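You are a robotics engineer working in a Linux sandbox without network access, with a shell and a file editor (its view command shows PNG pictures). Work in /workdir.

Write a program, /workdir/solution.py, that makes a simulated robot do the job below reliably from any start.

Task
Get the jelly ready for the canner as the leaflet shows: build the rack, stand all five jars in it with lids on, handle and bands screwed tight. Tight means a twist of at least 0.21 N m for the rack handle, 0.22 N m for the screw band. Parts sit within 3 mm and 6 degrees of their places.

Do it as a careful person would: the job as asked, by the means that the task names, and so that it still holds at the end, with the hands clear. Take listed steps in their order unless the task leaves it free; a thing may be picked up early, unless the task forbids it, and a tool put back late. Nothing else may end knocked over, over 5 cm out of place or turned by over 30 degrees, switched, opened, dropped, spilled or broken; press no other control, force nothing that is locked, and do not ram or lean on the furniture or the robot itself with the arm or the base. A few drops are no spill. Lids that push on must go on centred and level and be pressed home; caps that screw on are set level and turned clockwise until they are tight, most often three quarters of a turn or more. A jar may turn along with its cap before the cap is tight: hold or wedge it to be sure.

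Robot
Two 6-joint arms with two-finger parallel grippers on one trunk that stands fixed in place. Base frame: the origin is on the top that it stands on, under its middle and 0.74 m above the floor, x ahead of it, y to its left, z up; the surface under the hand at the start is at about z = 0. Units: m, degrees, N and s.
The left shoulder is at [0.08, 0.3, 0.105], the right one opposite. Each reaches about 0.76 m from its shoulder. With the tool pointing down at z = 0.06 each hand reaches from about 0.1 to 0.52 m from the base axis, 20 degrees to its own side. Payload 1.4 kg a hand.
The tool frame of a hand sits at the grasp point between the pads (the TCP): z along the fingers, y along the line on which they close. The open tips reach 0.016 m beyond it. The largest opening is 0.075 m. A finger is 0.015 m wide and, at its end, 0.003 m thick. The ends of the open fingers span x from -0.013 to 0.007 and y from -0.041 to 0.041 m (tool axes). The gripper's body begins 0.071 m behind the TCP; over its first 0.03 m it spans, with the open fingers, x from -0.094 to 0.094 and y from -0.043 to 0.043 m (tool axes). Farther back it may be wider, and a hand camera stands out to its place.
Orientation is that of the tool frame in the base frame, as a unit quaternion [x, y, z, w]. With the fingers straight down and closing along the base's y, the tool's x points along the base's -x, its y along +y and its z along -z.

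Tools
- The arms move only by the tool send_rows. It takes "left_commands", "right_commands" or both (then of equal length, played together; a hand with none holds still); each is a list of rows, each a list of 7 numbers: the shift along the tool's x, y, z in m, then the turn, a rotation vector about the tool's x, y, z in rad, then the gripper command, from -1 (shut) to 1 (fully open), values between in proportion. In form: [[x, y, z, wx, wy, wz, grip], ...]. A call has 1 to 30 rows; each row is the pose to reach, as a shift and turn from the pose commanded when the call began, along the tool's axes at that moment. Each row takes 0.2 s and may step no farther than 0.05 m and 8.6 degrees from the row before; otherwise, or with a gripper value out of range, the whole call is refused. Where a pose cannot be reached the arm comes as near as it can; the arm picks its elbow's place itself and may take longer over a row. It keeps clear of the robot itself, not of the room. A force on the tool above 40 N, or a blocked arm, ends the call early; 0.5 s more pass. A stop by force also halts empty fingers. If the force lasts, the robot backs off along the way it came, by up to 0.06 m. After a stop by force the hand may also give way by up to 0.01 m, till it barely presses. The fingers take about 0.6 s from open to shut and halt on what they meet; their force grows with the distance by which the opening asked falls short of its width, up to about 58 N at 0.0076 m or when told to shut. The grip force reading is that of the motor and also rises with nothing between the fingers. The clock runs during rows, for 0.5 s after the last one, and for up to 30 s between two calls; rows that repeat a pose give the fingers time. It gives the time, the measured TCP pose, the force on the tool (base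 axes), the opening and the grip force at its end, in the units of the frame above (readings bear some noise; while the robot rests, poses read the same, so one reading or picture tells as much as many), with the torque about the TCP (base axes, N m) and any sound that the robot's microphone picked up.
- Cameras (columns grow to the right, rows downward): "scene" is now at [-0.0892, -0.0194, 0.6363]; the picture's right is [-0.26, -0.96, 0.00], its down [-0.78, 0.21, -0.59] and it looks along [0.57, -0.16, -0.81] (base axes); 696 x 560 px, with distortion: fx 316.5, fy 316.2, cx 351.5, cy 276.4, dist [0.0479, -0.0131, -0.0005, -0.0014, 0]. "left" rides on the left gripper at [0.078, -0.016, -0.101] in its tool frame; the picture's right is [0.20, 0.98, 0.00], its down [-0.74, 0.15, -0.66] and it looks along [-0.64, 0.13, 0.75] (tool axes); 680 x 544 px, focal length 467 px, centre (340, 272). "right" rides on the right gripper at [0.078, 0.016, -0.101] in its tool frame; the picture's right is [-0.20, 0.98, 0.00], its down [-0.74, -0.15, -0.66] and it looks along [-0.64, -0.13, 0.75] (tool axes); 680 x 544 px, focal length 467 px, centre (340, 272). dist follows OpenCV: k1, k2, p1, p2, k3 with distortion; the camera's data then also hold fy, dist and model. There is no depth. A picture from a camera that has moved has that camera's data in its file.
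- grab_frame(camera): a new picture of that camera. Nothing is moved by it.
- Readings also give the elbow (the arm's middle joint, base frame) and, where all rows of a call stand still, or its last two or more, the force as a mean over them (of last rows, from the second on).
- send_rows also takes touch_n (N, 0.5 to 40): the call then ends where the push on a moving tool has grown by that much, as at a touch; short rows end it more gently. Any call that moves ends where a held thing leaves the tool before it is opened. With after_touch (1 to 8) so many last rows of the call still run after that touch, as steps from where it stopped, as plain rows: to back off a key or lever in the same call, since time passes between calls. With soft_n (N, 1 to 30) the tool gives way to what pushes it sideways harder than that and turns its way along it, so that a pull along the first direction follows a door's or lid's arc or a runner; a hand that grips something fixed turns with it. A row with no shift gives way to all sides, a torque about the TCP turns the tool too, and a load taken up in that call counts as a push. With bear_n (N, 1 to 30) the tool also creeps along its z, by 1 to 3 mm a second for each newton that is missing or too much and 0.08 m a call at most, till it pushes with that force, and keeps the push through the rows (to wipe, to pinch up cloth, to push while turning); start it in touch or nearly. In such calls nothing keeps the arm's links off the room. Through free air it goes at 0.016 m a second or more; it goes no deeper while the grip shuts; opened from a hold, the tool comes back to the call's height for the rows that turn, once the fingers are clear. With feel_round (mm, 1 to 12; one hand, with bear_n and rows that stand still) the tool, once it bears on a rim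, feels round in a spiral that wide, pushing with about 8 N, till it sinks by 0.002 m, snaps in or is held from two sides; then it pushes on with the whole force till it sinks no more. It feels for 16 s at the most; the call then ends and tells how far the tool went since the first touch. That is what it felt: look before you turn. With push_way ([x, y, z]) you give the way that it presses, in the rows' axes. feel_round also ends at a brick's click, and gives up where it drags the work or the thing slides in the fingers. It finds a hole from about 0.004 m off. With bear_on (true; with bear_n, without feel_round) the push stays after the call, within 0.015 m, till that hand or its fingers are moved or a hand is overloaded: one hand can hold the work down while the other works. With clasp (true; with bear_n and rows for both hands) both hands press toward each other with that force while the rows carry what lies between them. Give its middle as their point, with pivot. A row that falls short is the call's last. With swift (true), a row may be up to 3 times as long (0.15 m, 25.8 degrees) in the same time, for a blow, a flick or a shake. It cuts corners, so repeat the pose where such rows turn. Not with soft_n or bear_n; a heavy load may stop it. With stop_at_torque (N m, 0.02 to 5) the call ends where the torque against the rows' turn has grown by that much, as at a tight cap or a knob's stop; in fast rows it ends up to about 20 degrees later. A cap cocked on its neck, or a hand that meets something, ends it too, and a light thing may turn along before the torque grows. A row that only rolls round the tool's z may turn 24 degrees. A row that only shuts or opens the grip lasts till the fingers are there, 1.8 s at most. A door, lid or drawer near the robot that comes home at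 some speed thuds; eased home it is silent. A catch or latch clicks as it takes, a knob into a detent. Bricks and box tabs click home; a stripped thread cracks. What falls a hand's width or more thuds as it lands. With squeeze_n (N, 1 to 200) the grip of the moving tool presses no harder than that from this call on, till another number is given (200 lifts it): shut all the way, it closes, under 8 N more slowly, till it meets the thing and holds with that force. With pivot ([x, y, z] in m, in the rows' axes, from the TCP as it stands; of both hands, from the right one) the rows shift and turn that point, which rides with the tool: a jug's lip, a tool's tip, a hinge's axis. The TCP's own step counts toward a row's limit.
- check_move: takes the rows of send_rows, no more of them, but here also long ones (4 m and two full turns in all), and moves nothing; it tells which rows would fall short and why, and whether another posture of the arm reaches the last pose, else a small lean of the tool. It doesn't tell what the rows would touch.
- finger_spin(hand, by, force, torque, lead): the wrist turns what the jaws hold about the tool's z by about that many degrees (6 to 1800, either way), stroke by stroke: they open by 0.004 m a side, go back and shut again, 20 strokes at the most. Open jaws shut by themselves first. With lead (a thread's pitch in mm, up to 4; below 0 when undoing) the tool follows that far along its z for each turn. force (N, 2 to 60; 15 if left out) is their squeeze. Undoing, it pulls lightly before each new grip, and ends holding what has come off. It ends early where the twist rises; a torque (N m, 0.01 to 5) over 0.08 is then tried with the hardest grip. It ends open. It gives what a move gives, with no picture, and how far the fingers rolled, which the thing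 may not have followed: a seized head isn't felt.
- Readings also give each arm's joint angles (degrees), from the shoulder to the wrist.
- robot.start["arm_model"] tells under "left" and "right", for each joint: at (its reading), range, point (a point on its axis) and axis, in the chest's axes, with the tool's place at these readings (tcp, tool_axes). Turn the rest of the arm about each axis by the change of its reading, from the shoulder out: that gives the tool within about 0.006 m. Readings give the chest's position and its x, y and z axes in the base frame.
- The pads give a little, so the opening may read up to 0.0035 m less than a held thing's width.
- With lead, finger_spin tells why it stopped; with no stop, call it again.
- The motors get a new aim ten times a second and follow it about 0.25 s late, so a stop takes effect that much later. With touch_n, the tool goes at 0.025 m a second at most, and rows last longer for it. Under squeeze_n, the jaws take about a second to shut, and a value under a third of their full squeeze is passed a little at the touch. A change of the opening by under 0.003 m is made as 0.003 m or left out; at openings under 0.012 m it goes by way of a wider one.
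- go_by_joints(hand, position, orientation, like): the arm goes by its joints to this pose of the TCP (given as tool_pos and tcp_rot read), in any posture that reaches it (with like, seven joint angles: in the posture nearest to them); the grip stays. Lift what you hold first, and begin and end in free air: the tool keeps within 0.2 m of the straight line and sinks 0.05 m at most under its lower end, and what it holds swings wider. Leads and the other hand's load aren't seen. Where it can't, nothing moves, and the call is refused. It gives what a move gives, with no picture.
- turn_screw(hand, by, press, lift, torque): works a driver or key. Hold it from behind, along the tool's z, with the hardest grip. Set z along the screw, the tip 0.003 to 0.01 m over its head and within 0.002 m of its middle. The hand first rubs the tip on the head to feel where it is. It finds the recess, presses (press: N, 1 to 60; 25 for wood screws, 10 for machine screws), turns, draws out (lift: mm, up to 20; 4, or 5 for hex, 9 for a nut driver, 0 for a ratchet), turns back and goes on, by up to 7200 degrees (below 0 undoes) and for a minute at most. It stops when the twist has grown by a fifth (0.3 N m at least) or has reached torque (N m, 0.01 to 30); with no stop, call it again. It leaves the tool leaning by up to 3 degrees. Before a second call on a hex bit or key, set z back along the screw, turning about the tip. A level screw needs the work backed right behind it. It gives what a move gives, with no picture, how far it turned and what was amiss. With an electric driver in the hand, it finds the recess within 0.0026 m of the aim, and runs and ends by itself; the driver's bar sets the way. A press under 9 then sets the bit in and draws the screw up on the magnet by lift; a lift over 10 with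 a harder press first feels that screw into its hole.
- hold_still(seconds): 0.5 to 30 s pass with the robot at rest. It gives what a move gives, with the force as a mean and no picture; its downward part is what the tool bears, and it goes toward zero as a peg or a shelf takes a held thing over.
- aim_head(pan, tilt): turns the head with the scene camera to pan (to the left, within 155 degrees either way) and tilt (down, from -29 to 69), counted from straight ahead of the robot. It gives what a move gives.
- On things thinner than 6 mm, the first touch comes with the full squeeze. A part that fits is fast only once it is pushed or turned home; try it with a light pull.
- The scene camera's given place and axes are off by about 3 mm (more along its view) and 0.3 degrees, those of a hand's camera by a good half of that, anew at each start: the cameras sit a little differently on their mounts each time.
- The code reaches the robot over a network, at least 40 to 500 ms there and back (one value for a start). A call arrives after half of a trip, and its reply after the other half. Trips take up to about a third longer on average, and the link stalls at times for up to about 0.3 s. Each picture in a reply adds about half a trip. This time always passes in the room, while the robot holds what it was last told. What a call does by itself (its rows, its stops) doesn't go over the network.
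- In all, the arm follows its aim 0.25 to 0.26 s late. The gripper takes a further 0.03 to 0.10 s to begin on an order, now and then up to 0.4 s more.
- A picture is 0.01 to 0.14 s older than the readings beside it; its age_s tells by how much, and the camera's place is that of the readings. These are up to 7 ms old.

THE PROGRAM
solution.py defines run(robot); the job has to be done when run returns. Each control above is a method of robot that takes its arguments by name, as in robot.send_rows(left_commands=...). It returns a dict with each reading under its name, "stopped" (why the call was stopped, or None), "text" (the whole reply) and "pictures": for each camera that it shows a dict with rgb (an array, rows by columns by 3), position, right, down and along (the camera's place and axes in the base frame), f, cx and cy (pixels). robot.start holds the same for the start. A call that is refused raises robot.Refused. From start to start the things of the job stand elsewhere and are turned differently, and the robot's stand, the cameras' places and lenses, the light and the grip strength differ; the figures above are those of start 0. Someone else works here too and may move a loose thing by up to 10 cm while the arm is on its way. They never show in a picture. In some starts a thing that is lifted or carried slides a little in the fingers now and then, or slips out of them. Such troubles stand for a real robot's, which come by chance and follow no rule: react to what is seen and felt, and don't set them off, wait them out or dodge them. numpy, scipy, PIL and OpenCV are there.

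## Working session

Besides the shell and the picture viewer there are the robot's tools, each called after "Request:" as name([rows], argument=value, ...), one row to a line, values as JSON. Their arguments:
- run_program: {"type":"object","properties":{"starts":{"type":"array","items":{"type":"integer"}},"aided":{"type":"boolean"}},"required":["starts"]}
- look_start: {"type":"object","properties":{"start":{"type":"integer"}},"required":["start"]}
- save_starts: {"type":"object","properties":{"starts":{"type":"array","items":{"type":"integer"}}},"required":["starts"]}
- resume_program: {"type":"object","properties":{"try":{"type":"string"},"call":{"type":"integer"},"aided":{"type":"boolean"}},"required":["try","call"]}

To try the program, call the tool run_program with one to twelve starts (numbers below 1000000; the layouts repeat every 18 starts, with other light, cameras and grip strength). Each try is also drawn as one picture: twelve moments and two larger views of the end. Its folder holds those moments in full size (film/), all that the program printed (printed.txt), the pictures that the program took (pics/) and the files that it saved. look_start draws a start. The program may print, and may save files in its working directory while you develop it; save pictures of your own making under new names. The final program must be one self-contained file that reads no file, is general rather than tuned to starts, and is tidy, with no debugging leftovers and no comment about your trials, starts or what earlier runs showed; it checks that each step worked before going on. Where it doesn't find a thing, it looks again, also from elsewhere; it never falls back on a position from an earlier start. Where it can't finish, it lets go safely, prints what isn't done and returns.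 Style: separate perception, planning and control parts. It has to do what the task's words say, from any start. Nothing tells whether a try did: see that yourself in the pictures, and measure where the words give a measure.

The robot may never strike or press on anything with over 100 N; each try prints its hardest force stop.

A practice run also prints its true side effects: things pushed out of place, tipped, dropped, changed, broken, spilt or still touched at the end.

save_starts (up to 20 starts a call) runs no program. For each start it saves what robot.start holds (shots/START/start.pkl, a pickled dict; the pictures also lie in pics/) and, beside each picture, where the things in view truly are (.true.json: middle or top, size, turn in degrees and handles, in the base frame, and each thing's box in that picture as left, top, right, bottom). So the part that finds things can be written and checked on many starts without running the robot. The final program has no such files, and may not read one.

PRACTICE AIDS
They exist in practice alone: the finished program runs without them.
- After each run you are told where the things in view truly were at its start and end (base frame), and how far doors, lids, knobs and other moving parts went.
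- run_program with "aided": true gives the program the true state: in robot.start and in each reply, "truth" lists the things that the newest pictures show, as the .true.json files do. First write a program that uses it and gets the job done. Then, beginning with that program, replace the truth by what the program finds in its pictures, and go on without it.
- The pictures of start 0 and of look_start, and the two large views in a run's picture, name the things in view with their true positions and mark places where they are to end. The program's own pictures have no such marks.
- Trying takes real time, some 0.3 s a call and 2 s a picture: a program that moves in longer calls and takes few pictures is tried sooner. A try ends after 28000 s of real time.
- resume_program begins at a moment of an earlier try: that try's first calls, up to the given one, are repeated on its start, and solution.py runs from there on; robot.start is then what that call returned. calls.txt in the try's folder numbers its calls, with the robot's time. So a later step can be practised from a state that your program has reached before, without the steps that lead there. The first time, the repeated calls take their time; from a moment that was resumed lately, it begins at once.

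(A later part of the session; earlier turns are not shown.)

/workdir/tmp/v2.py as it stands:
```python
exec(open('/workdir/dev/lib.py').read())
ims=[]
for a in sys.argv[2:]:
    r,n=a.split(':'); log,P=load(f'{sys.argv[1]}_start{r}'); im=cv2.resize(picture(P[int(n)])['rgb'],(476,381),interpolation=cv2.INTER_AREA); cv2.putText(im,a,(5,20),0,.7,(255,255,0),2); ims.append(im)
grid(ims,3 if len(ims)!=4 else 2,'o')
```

View /workdir/tmp/o.png

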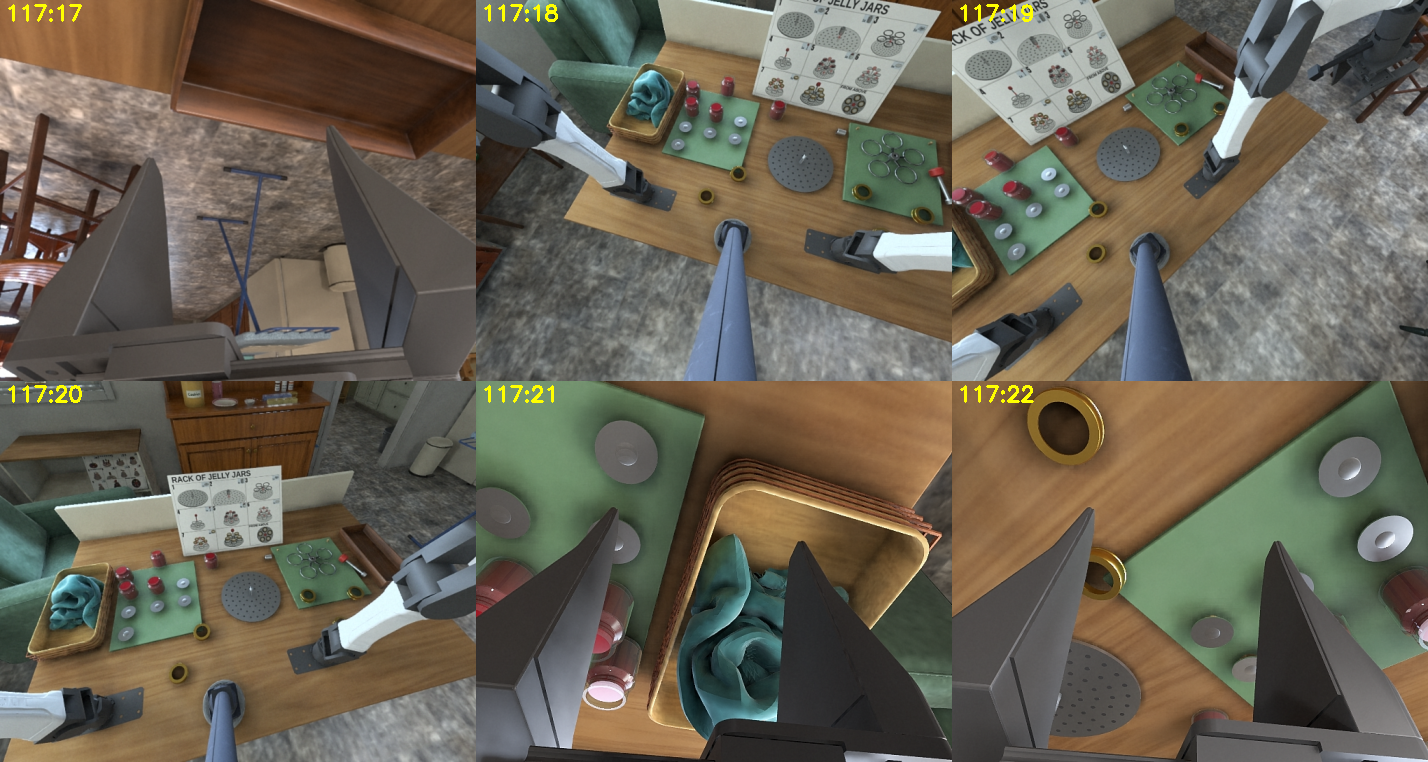

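```bash
cd /workdir; for s in 113 115 116 127; do echo == $s; grep -n -B7 -A14 "held thing left" runs/044_start$s*/notes.txt | grep -v " go \|stopped stopped" | cut -d- -f2- | cut -c1-170 | tail -$([ $s = 116 ] && echo 44 || echo 20); done
```

```text
== 113
 2065 #1318 p271 racked fit=0.84 moved=(0.3 0.5 -0.7|-0.1 -0.2 0.0)
 2065 #1318 p271 RUN DOWN high=63.13 now=58.01 T[ban +76,+2 z57 y-32 t0]
 2065 #1318 p271 LIFT left lean=-20 q=[5.1 -6.1 38.0 -34.2 19.9 -96.8] (160,60,140.0 t50)
 2074 #1322 p272 locate sealed jar fit=0.79 (314,221,8.0 t0) moved=(0.0 -0.8 2.0|0.2 0.1 -0.0) T[jel +0,+0 z6 y-98 t0]
 2078 #1324 p272 shut width=48.90 miss=(-1.0 -0.1 -0.6|-0.0 -0.2 -0.2) moved=(-0.3 -1.0 -1.6|-0.1 0.5 -0.0)
970: 2084 #1328 p272 SETBACK the left arm was stopped: stopped in row 7 (left hand): the held thing left the tool; the commanded pose is now the measured one send:1952 < 
 2091 #1331 p273 HOP sealed jar left grip0 lean30 from (315,227,6.0 t0) to 3 (315,227,6.0 t0) cost 3.6 q[ -9 -16  42 -50  18  35]
 2099 #1333 p274 locate sealed jar fit=0.37 (303,209,25.6 t89) moved=(-12.2 -17.8 19.6|-0.7 89.5 0.8) T[jel -16,+18 z10 y-112 t57]
 2099 #1333 p274 SETBACK the sealed jar is not where it was take:2184 < install:2567 < attempt:2739
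 2111 #1338 p276 survey 
 2115 #1340 p277 survey 
 2122 #1343 p278 survey 
 2127 #1346 p279 survey 
== 115
 2077 #1089 p233 racked fit=0.75 moved=(-0.2 -1.6 -0.5|0.0 -0.0 0.0)
 2077 #1089 p233 RUN DOWN high=63.39 now=58.82 T[ban +5,+1 z58 y-154 t0]
 2077 #1089 p233 LIFT right lean=-20 q=[-11.6 -2.3 34.5 -27.5 -19.4 75.8] (160,-60,140.0 t50)
 2085 #1093 p234 locate sealed jar fit=0.84 (295,-248,9.4 t1) moved=(0.1 -0.9 3.4|-0.6 0.4 0.0) T[jel +4,+1 z6 y-173 t0]
 2089 #1095 p234 shut width=48.80 miss=(0.3 -0.8 -0.5|0.1 -0.1 -0.0) moved=(0.1 0.7 0.2|0.1 0.1 -0.2)
775: 2096 #1099 p234 SETBACK the right arm was stopped: stopped in row 6 (right hand): the held thing left the tool; the commanded pose is now the measured one send:1952 
 2103 #1102 p235 HOP sealed jar right grip0 lean-0 from (292,-248,6.0 t0) to 1 (292,-248,6.0 t0) cost 3.5 q[  5   0  26 -26   0  44]
 2110 #1104 p236 locate sealed jar fit=0.42 (279,-237,27.8 t90) moved=(-13.7 10.9 21.8|57.1 69.5 0.9) T[jel +2,+6 z7 y-142 t43]
 2110 #1104 p236 SETBACK the sealed jar lies otherwise than it seemed to take:2187 < install:2567 < attempt:2739
 2121 #1107 p237 HOP sealed jar right grip0 lean75 from (279,-237,27.8 t90) to None (250,10,8.0 t0) cost 16.2 q[-14  15  26 -35 -26  21]
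 2129 #1109 p238 locate sealed jar fit=0.37 (289,-222,26.3 t91) moved=(10.6 14.2 -1.5|0.9 0.5 -43.2) T[jel +12,+4 z7 y-142 t43]
 2129 #1109 p238 SETBACK the sealed jar lies otherwise than it seemed to take:2187 < install:2567 < attempt:2739
 2148 #1115 p240 rack fit=0.56 moved=(1.6 1.5 0.4|-0.4 0.1 0.4)
 2148 #1116 p241 HOP sealed jar right grip0 lean60 from (289,-222,26.3 t91) to None (325,-440,8.0 t0) cost 14.5 q[-29   4  46 -47 -37  46]
== 116
 1532 #831 p192 stroke deg=90.00 z=60.81 twist=0.08 force=[-0.5 1.3 6.1] T[ban -12,-78 z25 y-30 t114] T[pla -34,-56 z0 y-102 t0]
 1537 #835 p193 racked fit=0.71 moved=(0.1 0.1 -0.5|0.1 0.0 -0.0)
 1537 #835 p193 RUN DOWN high=64.68 now=60.26 T[ban -12,-78 z25 y-30 t114]
 1537 #835 p193 LIFT left lean=0 q=[11.4 14.2 10.2 -24.3 0.0 -69.0] (200,60,80.0 t50)
 1539 #837 p194 locate sealed jar fit=0.70 (377,324,8.7 t0) moved=(-1.5 1.1 2.7|0.4 0.1 -0.0) T[jel -1,-0 z6 y-130 t0]
 1543 #839 p194 shut width=48.90 miss=(-1.1 -0.6 -0.3|0.0 0.1 -0.0) moved=(2.4 0.3 0.2|-0.0 -0.6 0.2)
633: 1546 #842 p194 SETBACK the left arm was stopped: stopped in row 6 (left hand): the held thing left the tool; the commanded pose is now the measured one send:1952 < f
 1552 #845 p195 HOP sealed jar left grip0 lean-10 from (379,325,6.0 t0) to 0 (379,325,6.0 t0) cost 3.2 q[ 16  19   7 -21   9 -64]
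 1558 #847 p196 locate sealed jar fit=0.78 (378,324,10.3 t0) moved=(-0.8 -0.8 4.3|0.2 -0.1 -0.0) T[jel -2,-1 z6 y-129 t0]
 1562 #849 p197 locate sealed jar fit=0.66 (379,324,10.0 t0) moved=(0.3 -0.0 -0.2|0.0 0.3 -0.0) T[jel -3,-1 z6 y-129 t0]
 1567 #851 p197 shut width=48.90 miss=(0.0 0.8 -0.8|-0.2 0.1 0.1) moved=(-0.3 -0.9 -0.3|-0.1 0.2 0.0)
 1570 #854 p198 in hand sealed jar fit=0.68 moved=(-1.0 0.0 0.4|-0.1 -0.8 -0.0)
 1570 #854 p198 rack fit=0.56 moved=(1.4 1.2 0.6|-0.2 -0.1 0.3)
 1570 #854 p198 aim miss=(-0.9 0.4 0.0|-0.9 0.4 0.3)
 1579 #859 p198 trim n=5 miss=[0.13 -0.16]
 1582 #860 p198 lowered sunk=8.55 off=[-1.60 0.10] T[jel -4,-2 z24 y-132 t1]
 1585 #862 p198 slid above=2.56
 1588 #866 p199 rack fit=0.48 moved=(-1.9 -0.4 0.1|-0.4 -0.2 -0.0)
-
 2223 #1262 p274 shut width=47.80 miss=(0.9 -0.6 1.5|0.1 -0.3 0.0) moved=(-0.0 0.5 -1.8|0.3 0.3 0.3)
 2223 #1263 p274 wring deg=4.12 felt=[0.29 0.19] idle=[0.05 -0.04] force=[2.1 -1.5 -1.2 -1.2 -1.6 0.6] w=[47.8 51.3] T[ban +12,+35 z84 y-176 t49] T[jel -3,-1 z51 y-147 t4
 2224 #1264 p274 wring deg=8.25 felt=[0.56 0.37] idle=[0.05 -0.04] force=[2.7 -3.0 1.7 -0.6 -0.6 0.6] w=[47.8 51.3] T[ban +12,+35 z85 y-178 t49] T[jel -2,-1 z51 y-148 t49
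 2227 #1268 p275 carried fit=0.72 moved=(0.6 -0.8 -0.5|-0.7 0.0 0.3)
 2231 #1271 p275 shut width=48.10 miss=(-0.4 -0.4 0.0|-0.0 -0.1 -0.2) moved=(0.2 0.4 -0.6|0.2 0.0 -0.0)
942: 2253 #1281 p275 SETBACK the left arm was stopped: stopped in row 5 (left hand): the held thing left the tool; the commanded pose is now the measured one send:1952 < 
 2261 #1284 p276 SETBACK no sealed jar is within reach install:2563 < attempt:2739
 2261 #1285 p277 SETBACK no sealed jar is within reach install:2563 < attempt:2739
 2272 #1289 p279 plate n=23 moved=(16.8 -7.7 0.7|-0.2 -0.1 0.4)
 2272 #1290 p280 SETBACK no sealed jar is within reach install:2563 < attempt:2739
 2284 #1294 p281 SETBACK no sealed jar is within reach install:2563 < attempt:2739
== 127
 1566 #941 p201 wring deg=20.63 felt=[0.38 0.28] idle=[0.07 -0.05] force=[3.9 0.9 -3.0 -1.8 -2.4 0.1] w=[47.9 50.9] T[ban +15,+35 z84 y-17 t51] T[jel +2,-3 z44 y-60 t51]
 1567 #942 p201 wring deg=24.75 felt=[0.41 0.27] idle=[0.07 -0.05] force=[1.9 1.2 -1.5 -2.1 -1.8 0.4] w=[47.9 50.9] T[ban +15,+35 z85 y-18 t51] T[jel +2,-2 z44 y-60 t51]
 1568 #943 p201 wring deg=28.88 felt=[0.70 0.58] idle=[0.07 -0.05] force=[2.1 -1.5 -3.2 -1.4 -0.7 2.0] w=[47.9 50.9] T[ban +16,+35 z86 y-20 t51] T[jel +3,-3 z45 y-61 t51]
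 1572 #947 p202 carried fit=0.73 moved=(4.0 -1.9 -0.3|-0.5 0.3 -0.1)
 1575 #949 p202 shut width=48.20 miss=(-0.7 0.4 0.8|0.0 0.0 -0.1) moved=(0.0 -0.3 -1.5|0.1 0.5 -0.0)
713: 1597 #958 p202 SETBACK the left arm was stopped: stopped in row 16 (left hand): the held thing left the tool; the commanded pose is now the measured one send:1952 < 
 1608 #962 p203 HOP sealed jar left grip0 lean-10 from (303,57,0.0 t0) to 4 (321,134,6.0 t0) cost 0.7 q[-56  24   1 -20  -9  64]
 1620 #966 p204 locate sealed jar fit=0.59 (291,78,28.1 t89) moved=(-12.6 20.6 28.1|78.9 42.2 -2.9) T[jel -4,+2 z-5 y-153 t90]
 1620 #966 p204 SETBACK the sealed jar lies otherwise than it seemed to take:2187 < install:2567 < attempt:2739
 1634 #970 p205 HOP sealed jar right grip0 lean52 from (291,78,28.1 t89) to None (190,169,0.0 t0) cost 6.1 q[ 32  29  13 -46 -37  97]
 1644 #973 p206 locate sealed jar fit=0.77 (288,79,27.2 t90) moved=(-2.3 1.1 -0.8|0.2 0.1 0.3) T[jel -2,+0 z-5 y-153 t90]
 1648 #975 p207 locate sealed jar fit=0.71 (288,79,26.9 t90) moved=(-0.2 -0.1 -0.3|0.1 0.1 -0.2) T[jel -2,+0 z-5 y-153 t90]
 1653 #977 p207 shut width=47.70 miss=(-0.4 -0.7 1.0|-0.1 0.0 0.3) moved=(0.3 0.7 -0.5|0.2 0.1 -0.3)
 1662 #981 p208 in hand sealed jar fit=0.68 moved=(0.3 0.0 0.2|-0.3 0.5 0.3)
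```

```bash
cd /workdir; python3 tmp/v2.py 044 113:272 113:274 113:275 115:234 115:236 115:238; grep -h "SETBACK.*held thing" runs/04[014]*/notes.txt | sed 's/.*measured one//' | sed 's/:[0-9]*//g' | sort | uniq -c | sort -rn
```

```text
      2  send < follow < pass_through < move < lift < tighten_band < attempt
      2  send < follow < pass_through < move < lift < install < attempt
      2  send < follow < drive < go < tighten_band < attempt
      2  send < follow < drive < go < aim_at < offer < put_in < tighten_band < attempt
      1  send < follow < drive < go < aim_at < offer < put_in < install < attempt
```

View /workdir/tmp/o.png

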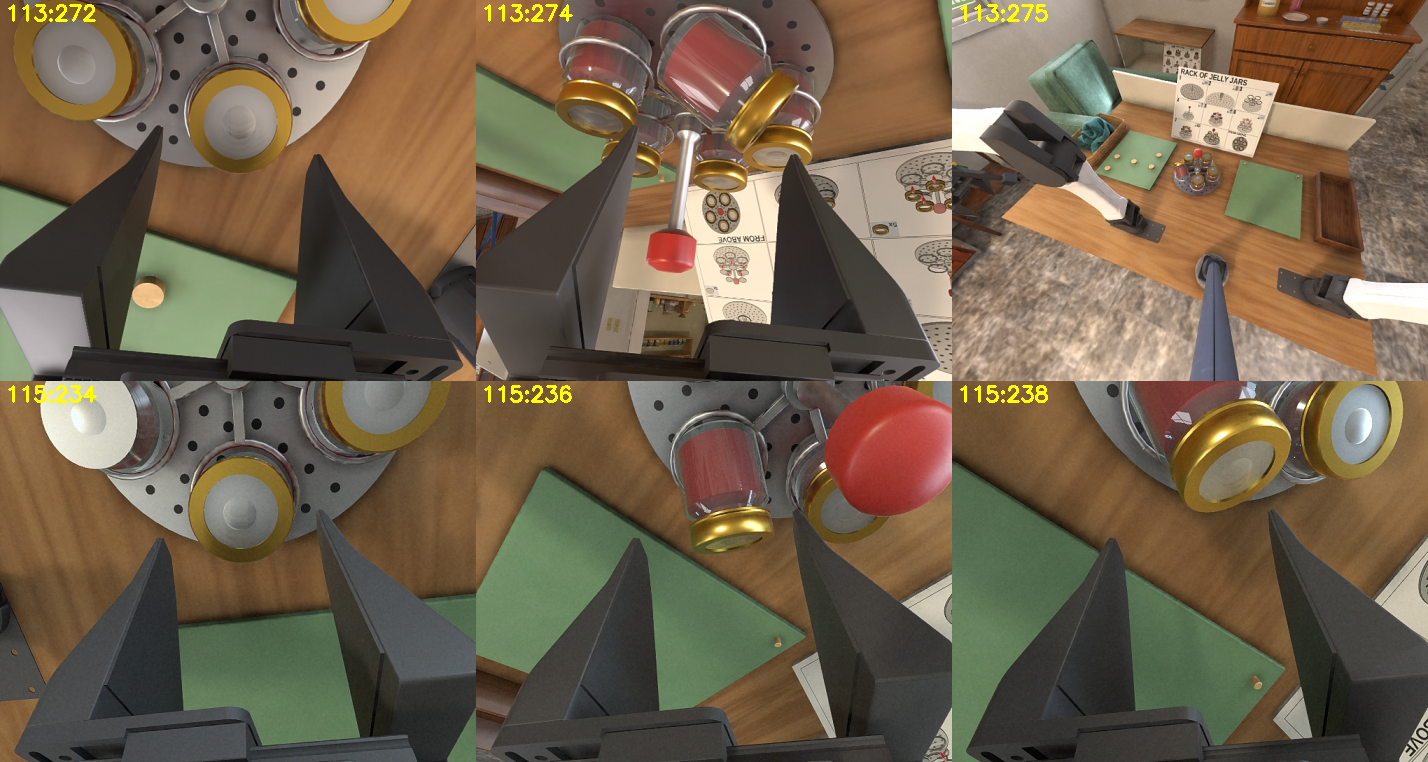

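```bash
cd /workdir; wc -l dev/src/*; cat dev/src/50_job.py
```

```text
    16 dev/src/00_head.py
   159 dev/src/10_kin.py
   185 dev/src/20_view.py
   214 dev/src/21_fit.py
    38 dev/src/22_hand.py
   148 dev/src/23_parts.py
   105 dev/src/24_survey.py
   236 dev/src/25_world.py
   220 dev/src/26_close.py
   217 dev/src/30_room.py
   285 dev/src/31_plan.py
   255 dev/src/40_arm.py
   346 dev/src/41_hand.py
   367 dev/src/50_job.py
  2791 total
# ---------------------------------------------------------------------------
# The job
# ---------------------------------------------------------------------------

ATTEMPTS, MOST_SETBACKS = 6, 40    # for one step in a row, and in all
FREE_RUN, MOST_RUN = np.radians([1100, 2400])    # turning of the handle: till it may get tight, and at most
MOST_WRINGS = 12    # strokes on a band while the other hand holds the jar
RUN_DOWN = np.radians(450)    # what a band takes from the top of its thread to the lid


class Job:
    def __init__(self, robot):
        self.link, self.world = Link(robot), World()
        self.hands = {side: Hand(self.link, side, self.world) for side in SIDES}
        self.head_home = self.head = tuple(robot.start['head pan, tilt'])
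        self.setbacks = 0
        self.shunned = Counter()    # extra costs of the grasps that have failed

    @property
    def planner(self):
        return Planner(self.world, {side: hand.model for side, hand in self.hands.items()}, self.shunned)

    def use(self, side):
        """One hand, with the other out of its way."""
        self.hands[opposite(side)].park()
        return self.hands[side]

    # Looking about

    def head_view(self, pan=0, tilt=0):
        aim = self.head_home[0] + pan, min(self.head_home[1] + tilt, 68)
        if aim != self.head:
            self.head = aim
            self.link.call('aim_head', pan=aim[0], tilt=aim[1])
        view = View(self.link.picture('scene'))
        hide_robot(view, self.hands.values())
        return view

    def head_views(self):
        yield from (self.head_view(*aim) for aim in ((0, 0), (30, 8), (-30, 8), (0, -15)))

    def hand_views(self, side, tools, room):
        for tool in tools:
            if self.hands[side].mover.crowding(tool, room)[0] < 2:
                self.use(side).go(tool, room)
                yield self.hands[side].look()

    def rack_views(self):
        """Views of the rack by the nearer hand."""
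        middle = self.world.rack[:3, 3]
        side = min(SIDES, key=lambda side: distance(BASES[side], middle))
        yield from self.hand_views(side, plate_lookouts(self.hands[side].model, middle), Room(self.world.columns()))

    def all_views(self):
        """Views of the table, the likeliest to show something new first."""
        heads = self.head_views()
        for chosen, count in ((slice(1), 1), (slice(1, None), 3)):
            for hand in self.hands.values():
                hand.park()
            yield from itertools.islice(heads, count)
            for side, hand in self.hands.items():
                yield from self.hand_views(side, list(lookouts(hand.model))[chosen], Room(self.world.columns()))
        yield from self.rack_views()

    def search(self, kinds):
        """Looks about till no part of these kinds is missing."""
        world, views = self.world, self.all_views()
        while any(map(world.missing, kinds)) and (view := next(views, None)):
            world.update(view)
            note('survey', world=world)  #dev
        world.unsought -= set(kinds)
        for kind in kinds:
            if not world.lying_about(kind):
                world.pardon(kind)

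    def find_rack(self):
        """Looks afresh where the rack stands and how it is turned. Returns the view that showed it."""
        for hand in self.hands.values():
            hand.park()
        self.world.follow_plate(self.head_view())
        for view in self.rack_views():
            if locate_rack(view, self.world, wide=True) is not None:
                return view
        raise Setback("the rack doesn't show")

    # Getting ready

    def clear_view(self):
        """Lifts the hands and swings the arms aside."""
        for swing in (0, 1):
            for hand in self.hands.values():
                q = solve_joints(hand.side, parked(hand.side)) * (swing, 1, 1, 1, 1, 1)
                hand.drive(hand.q, q, 5 + 9 * swing)

    def find_table(self):
        for view in self.head_views():
            if self.world.find_furniture(view):
                self.world.update(view)
                note('survey', world=self.world)  #dev
                return
        raise Setback("the rack plate, the mats or the leaflet don't show")

    def calibrate(self):
        """Finds out, by looking at the plate in several postures, where the hands and their cameras truly are."""
        middle, sightings, guesses = self.world.rack[:3, 3], [], {}
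        room = Room([(outline, radius + 0.015, height + 0.025) for outline, radius, height in self.world.columns()])
        for side, hand in self.hands.items():
            views, count = [], len(sightings)
            for view in self.hand_views(side, plate_lookouts(hand.model, middle), room):
                views.append(view)
                if sighting := sight_plate(view, middle):
                    read = solve_joints(side, view.told @ inverse(camera_mount(side)))
                    sightings.append(dict(side=side, read=read, ways=hand.ways.copy(), plate=sighting[0]))
            hand.go(parked(side), room)
            if len(sightings) < count + 4 or (mount := find_mount(side, views)) is None:
                self.find_table()
                raise Setback(f"the {side} hand's camera doesn't show the plate and the fingers well enough")
            guesses[side] = ArmModel(side, mount, hand.model.home)
        models, plate, errors = calibrate(sightings, guesses, middle)
        note('calibrated', errors=errors * 1e3, moved=(plate[:2, 3] - middle[:2]) * 1e3, truth=('plate', plate))  #dev
        if errors.max() > 0.004:
            self.find_table()
            raise Setback('the sightings of the plate disagree')
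        for side, hand in self.hands.items():
            hand.model = models[side]
        self.world.rack = plate @ RACK_ON_PLATE

    # The steps of the leaflet

    def install(self, kind):
        """Gets one more part of a kind into the rack, by way of resting spots if need be."""
        world = self.world
        for _ in range(5):
            world.update(self.head_view())
            if kind in world.unsought or not world.lying_about(kind):
                self.search([kind])
            if (hop := self.planner.next_hop(kind, world.open_places(kind))) is None:
                world.doubt(kind)
                raise Setback(f'no {kind.name} is within reach')
            note('HOP', kind.name, hop=hop)  #dev
            hand, hop.part.frame, place = self.use(hop.side), hop.frame, hop.spot.place
            with self.trying(kind, hop.side, hop.lean):
                hand.take(hop.part, hop.grip, hop.tool)
                hand.lift()
                if place is None:
                    hand.set_down(hop.spot)
                else:
                    hand.put_in(place, self.planner.seat_room(kind, place))
                    return self.check_seat(hand.look(), kind, place)
        raise Setback(f'the {kind.name} gets no nearer to its place')

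    @contextmanager
    def trying(self, *grasp_key):
        """Makes a grasp less likely to be chosen again if what is done with it fails."""
        try:
            yield
        except Setback:
            self.shunned[grasp_key] += 0.6
            raise

    def check_seat(self, view, kind, place):
        """Makes sure that a part sits well in the rack. One that doesn't counts as loose again."""
        world = self.world
        off = measure_seated(view, world, kind, place)
        if off is None and kind not in (SPACER, JAR, SEALED_JAR):
            offs = (measure_seated(view, world, kind, place) for view in self.rack_views())
            off = next((off for off in offs if off is not None), None)
        note('SEATED', kind.name, place=place, off=off, truth=(kind, world.rack @ world.seat(kind, place)), truth2=(JAR if kind in (LID, BAND) else 'plate', world.rack @ world.seat(kind, place)))  #dev
        if not sits_well(kind, off) and not (kind is HANDLE and off is not None):
            world.unseat(kind, place)
            raise Setback(f"the {kind.name} doesn't sit well")

    def reach_for(self, kind, place):
        """Brings a hand to a part in the rack that is to be turned.

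        Returns the hand, the part, the tool's pose in its frame and the angle of a stroke."""
        part = Part(kind, self.world.rack @ self.world.placed[kind, place])
        if (turning := self.planner.turning(kind, place, part.frame)) is None:
            raise Setback(f'no room to turn the {kind.name}')
        side, tool, angle = turning
        note('TURNING', side, deg=np.degrees(angle), q=np.degrees(solve_joints(side, tool)))  #dev
        hand = self.use(side)
        hand.opening = kind.grips[0].width + TURNING_PLAY
        hold = inverse(part.frame) @ tool
        for back in (0.025, 0.01):
            hand.go(backed(part.frame @ hold, back))
            if not hand.sight(part, place):
                hand.retreat()
                self.check_seat(hand.look(), kind, place)
                raise Setback(f"the {kind.name} doesn't show in its place")
        return hand, part, hold, angle

    def tighten_handle(self, place):
        """Screws the handle down, feeling for the twist, and bearing on the plate so that it doesn't turn along."""
        hand, part, hold, angle = self.reach_for(HANDLE, place)
        for _ in range(int(MOST_RUN / angle)):
            self.world.handle_turn += angle
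            near_end = self.world.handle_turn > FREE_RUN
            halts = np.linspace(0, angle, int(angle / 0.18) + 2 if near_end else 3)[1:]
            if hand.stroke(part, hold, halts, 14 if near_end else 6):
                note('HANDLE TIGHT', total=np.degrees(self.world.handle_turn))  #dev
                self.world.tight.add((HANDLE, place))
                hand.retreat(0.025)
                off = measure_seated(self.find_rack(), self.world, DIVIDER, place)
                note('SEATED clamped', off=off, truth=(DIVIDER, self.world.rack), truth2=('plate', self.world.rack))  #dev
                return
            hand.sight(part, place)
        raise Setback("the handle doesn't get tight")

    def run_down(self, place):
        """Screws a band down as far as it goes before the jar turns along, and makes sure that it has caught."""
        hand, part, hold, angle = self.reach_for(BAND, place)
        count, high = int(np.ceil(RUN_DOWN / angle)), part.frame[2, 3]
        for _ in range(count):
            hand.stroke(part, hold, [RUN_DOWN / count], 8)
            hand.sight(part, place)
        note('RUN DOWN', high=1e3 * high, now=1e3 * part.frame[2, 3], truth=(BAND, part.frame))  #dev
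        if part.frame[2, 3] > min(high - 0.002, BAND.seat):
            hand.seize(part, BAND.grips[0], part.frame @ hold)
            del self.world.placed[BAND, place]
            if not hand.jar_follows(place):
                raise Setback("the band hasn't caught its thread")
        self.world.seal(place, part.frame)
        if hand.cargo:
            hand.let_go()

    def tighten_band(self, place):
        """Lifts a jar by its band, tightens that while the other hand holds the glass, and stands the jar back."""
        world = self.world
        jar = Part(SEALED_JAR, world.rack @ world.placed[SEALED_JAR, place])
        room = self.planner.seat_room(SEALED_JAR, place)
        for side, lean, tool in self.planner.lifts(place)[:5]:
            if meeting := self.planner.meeting(side, inverse(tool) @ jar.frame, room):
                break
        else:
            raise Setback('the hands find no place to meet')
        note('LIFT', side, lean=lean, q=np.degrees(solve_joints(side, tool)), meet=meeting[0] @ inverse(tool) @ jar.frame)  #dev
        twister, holder = self.use(side), self.hands[opposite(side)]
        with self.trying(SEALED_JAR, side, lean):
            twister.take(jar, SEALED_JAR.grips[0], tool, (0.03,))
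            del world.placed[SEALED_JAR, place]
            twister.lift()
            twister.go(meeting[0])
            jar = self.hold_glass(holder, twister, meeting[1])
            hold = inverse(twister.cargo.frame)
            for _ in range(MOST_WRINGS):
                tight = twister.wring(holder)
                twister.grip_afresh(holder, jar, hold)
                if tight:
                    break
            else:
                raise Setback("the band doesn't get tight")
            world.tight.add((SEALED_JAR, place))
            self.withdraw(holder)
            twister.put_in(place, room)
        self.check_seat(twister.look(), SEALED_JAR, place)

    def hold_glass(self, holder, carrier, hold):
        """Grips the jar that the other hand carries. Returns the jar as it is then."""
        carrier.see_cargo()
        jar = Part(SEALED_JAR, carrier.carried)
        holder.opening = GLASS_GRIP.opening
        holder.go(backed(jar.frame @ hold, APPROACH), self.room_beside(carrier))
        for back in (APPROACH / 2, 0):
            if (seen := locate_carried(holder.look(), carrier, jar.frame)) is not None:
                jar.frame = seen
            if back:
                holder.move(backed(jar.frame @ hold, back))
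        holder.close_on(jar, GLASS_GRIP, jar.frame @ hold, GLASS_GRIP.squeeze)
        return Part(SEALED_JAR, carrier.carried)

    def room_beside(self, hand):
        return Room(self.world.columns(), hand.mover.body(hand.tool, hand.q))

    def withdraw(self, hand):
        """Takes an empty hand away from whatever it is at, and parks it."""
        if travel(hand.tool, parked(hand.side)) > 0.08:
            if hand.opening < hand.width - 0.003:
                hand.press(0)
                hand.open(min(hand.width + 0.02, FULL_OPENING))
            hand.retreat(APPROACH)
            hand.go(parked(hand.side), self.room_beside(self.hands[opposite(hand.side)]))

    # Setbacks

    def recover(self):
        """Sets down what a hand still holds and gets both arms out of the way."""
        for hand in self.hands.values():
            if hand.cargo and hand.opening:
                hand.shut(hand.grip.squeeze)
            if hand.cargo and not hand.holds(hand.grip):
                self.world.drop(Part(hand.cargo.kind, hand.carried))
                hand.cargo, hand.load = None, 0.0
        for hand in sorted(self.hands.values(), key=lambda hand: hand.cargo is not None):
            if hand.cargo:
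                with suppress(Setback):
                    hand.lift()
                if (spot := self.planner.nearest_rest(hand.side, hand.cargo, hand.grip)) is None:
                    raise Setback(f'no room to set the {hand.cargo.kind.name} down')
                hand.set_down(spot)
            self.withdraw(hand)

    def clear_up(self):
        """Recovers, if need be by putting a cargo down where it is. Returns whether the hands are clear."""
        if any(self.attempt(self.recover) for _ in range(3)):
            return True
        for hand in self.hands.values():
            if hand.cargo:
                self.attempt(hand.abandon)
        return self.persist(self.recover)

    def attempt(self, step, *arguments):
        """Tries a step. Returns whether it has worked."""
        try:
            step(*arguments)
        except Setback as setback:
            self.setbacks += 1
            print(f'Setback: {setback}.')
            note('SETBACK', str(setback), trace=True)  #dev
            return False
        return True

    def persist(self, step):
        return any(self.attempt(step) for _ in range(ATTEMPTS))

    def steps_left(self):
        """The steps that can be taken now, in the leaflet's order."""
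        screwing = {HANDLE: self.tighten_handle, BAND: self.run_down, SEALED_JAR: self.tighten_band}
        for kind in (SEALED_JAR, *KINDS):
            yield from ((screwing[kind], place) for place in self.world.not_tight(kind))
            if self.world.open_places(kind):
                yield self.install, kind

    def take_steps(self):
        """Takes step after step, leaving out those that keep failing. Returns whether the robot can go on."""
        failures = Counter()
        while step := next((step for step in self.steps_left() if failures[step] < ATTEMPTS), None):
            if self.attempt(*step):
                del failures[step]
                continue
            failures[step] += 1
            if self.setbacks > MOST_SETBACKS or not self.clear_up():
                return False
            if failures[step] % 2 == 0:
                self.attempt(self.find_rack)
        return True

    def work(self):
        self.clear_view()
        if self.persist(self.find_table) and self.persist(self.calibrate):
            self.attempt(self.search, KINDS)
            if self.take_steps():
                self.take_steps()

    def finish(self):
        """Lets go, clears the hands and says what is left undone."""
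        if self.world.rack is not None:
            self.clear_up()
        undone = self.world.undone()
        print('Not done: ' + '; '.join(undone) + '.' if undone else 'The rack is built and all five jars are sealed.')


def run(robot):
    job = Job(robot)
    watch(job)  #dev
    job.attempt(job.work)
    job.finish()
```

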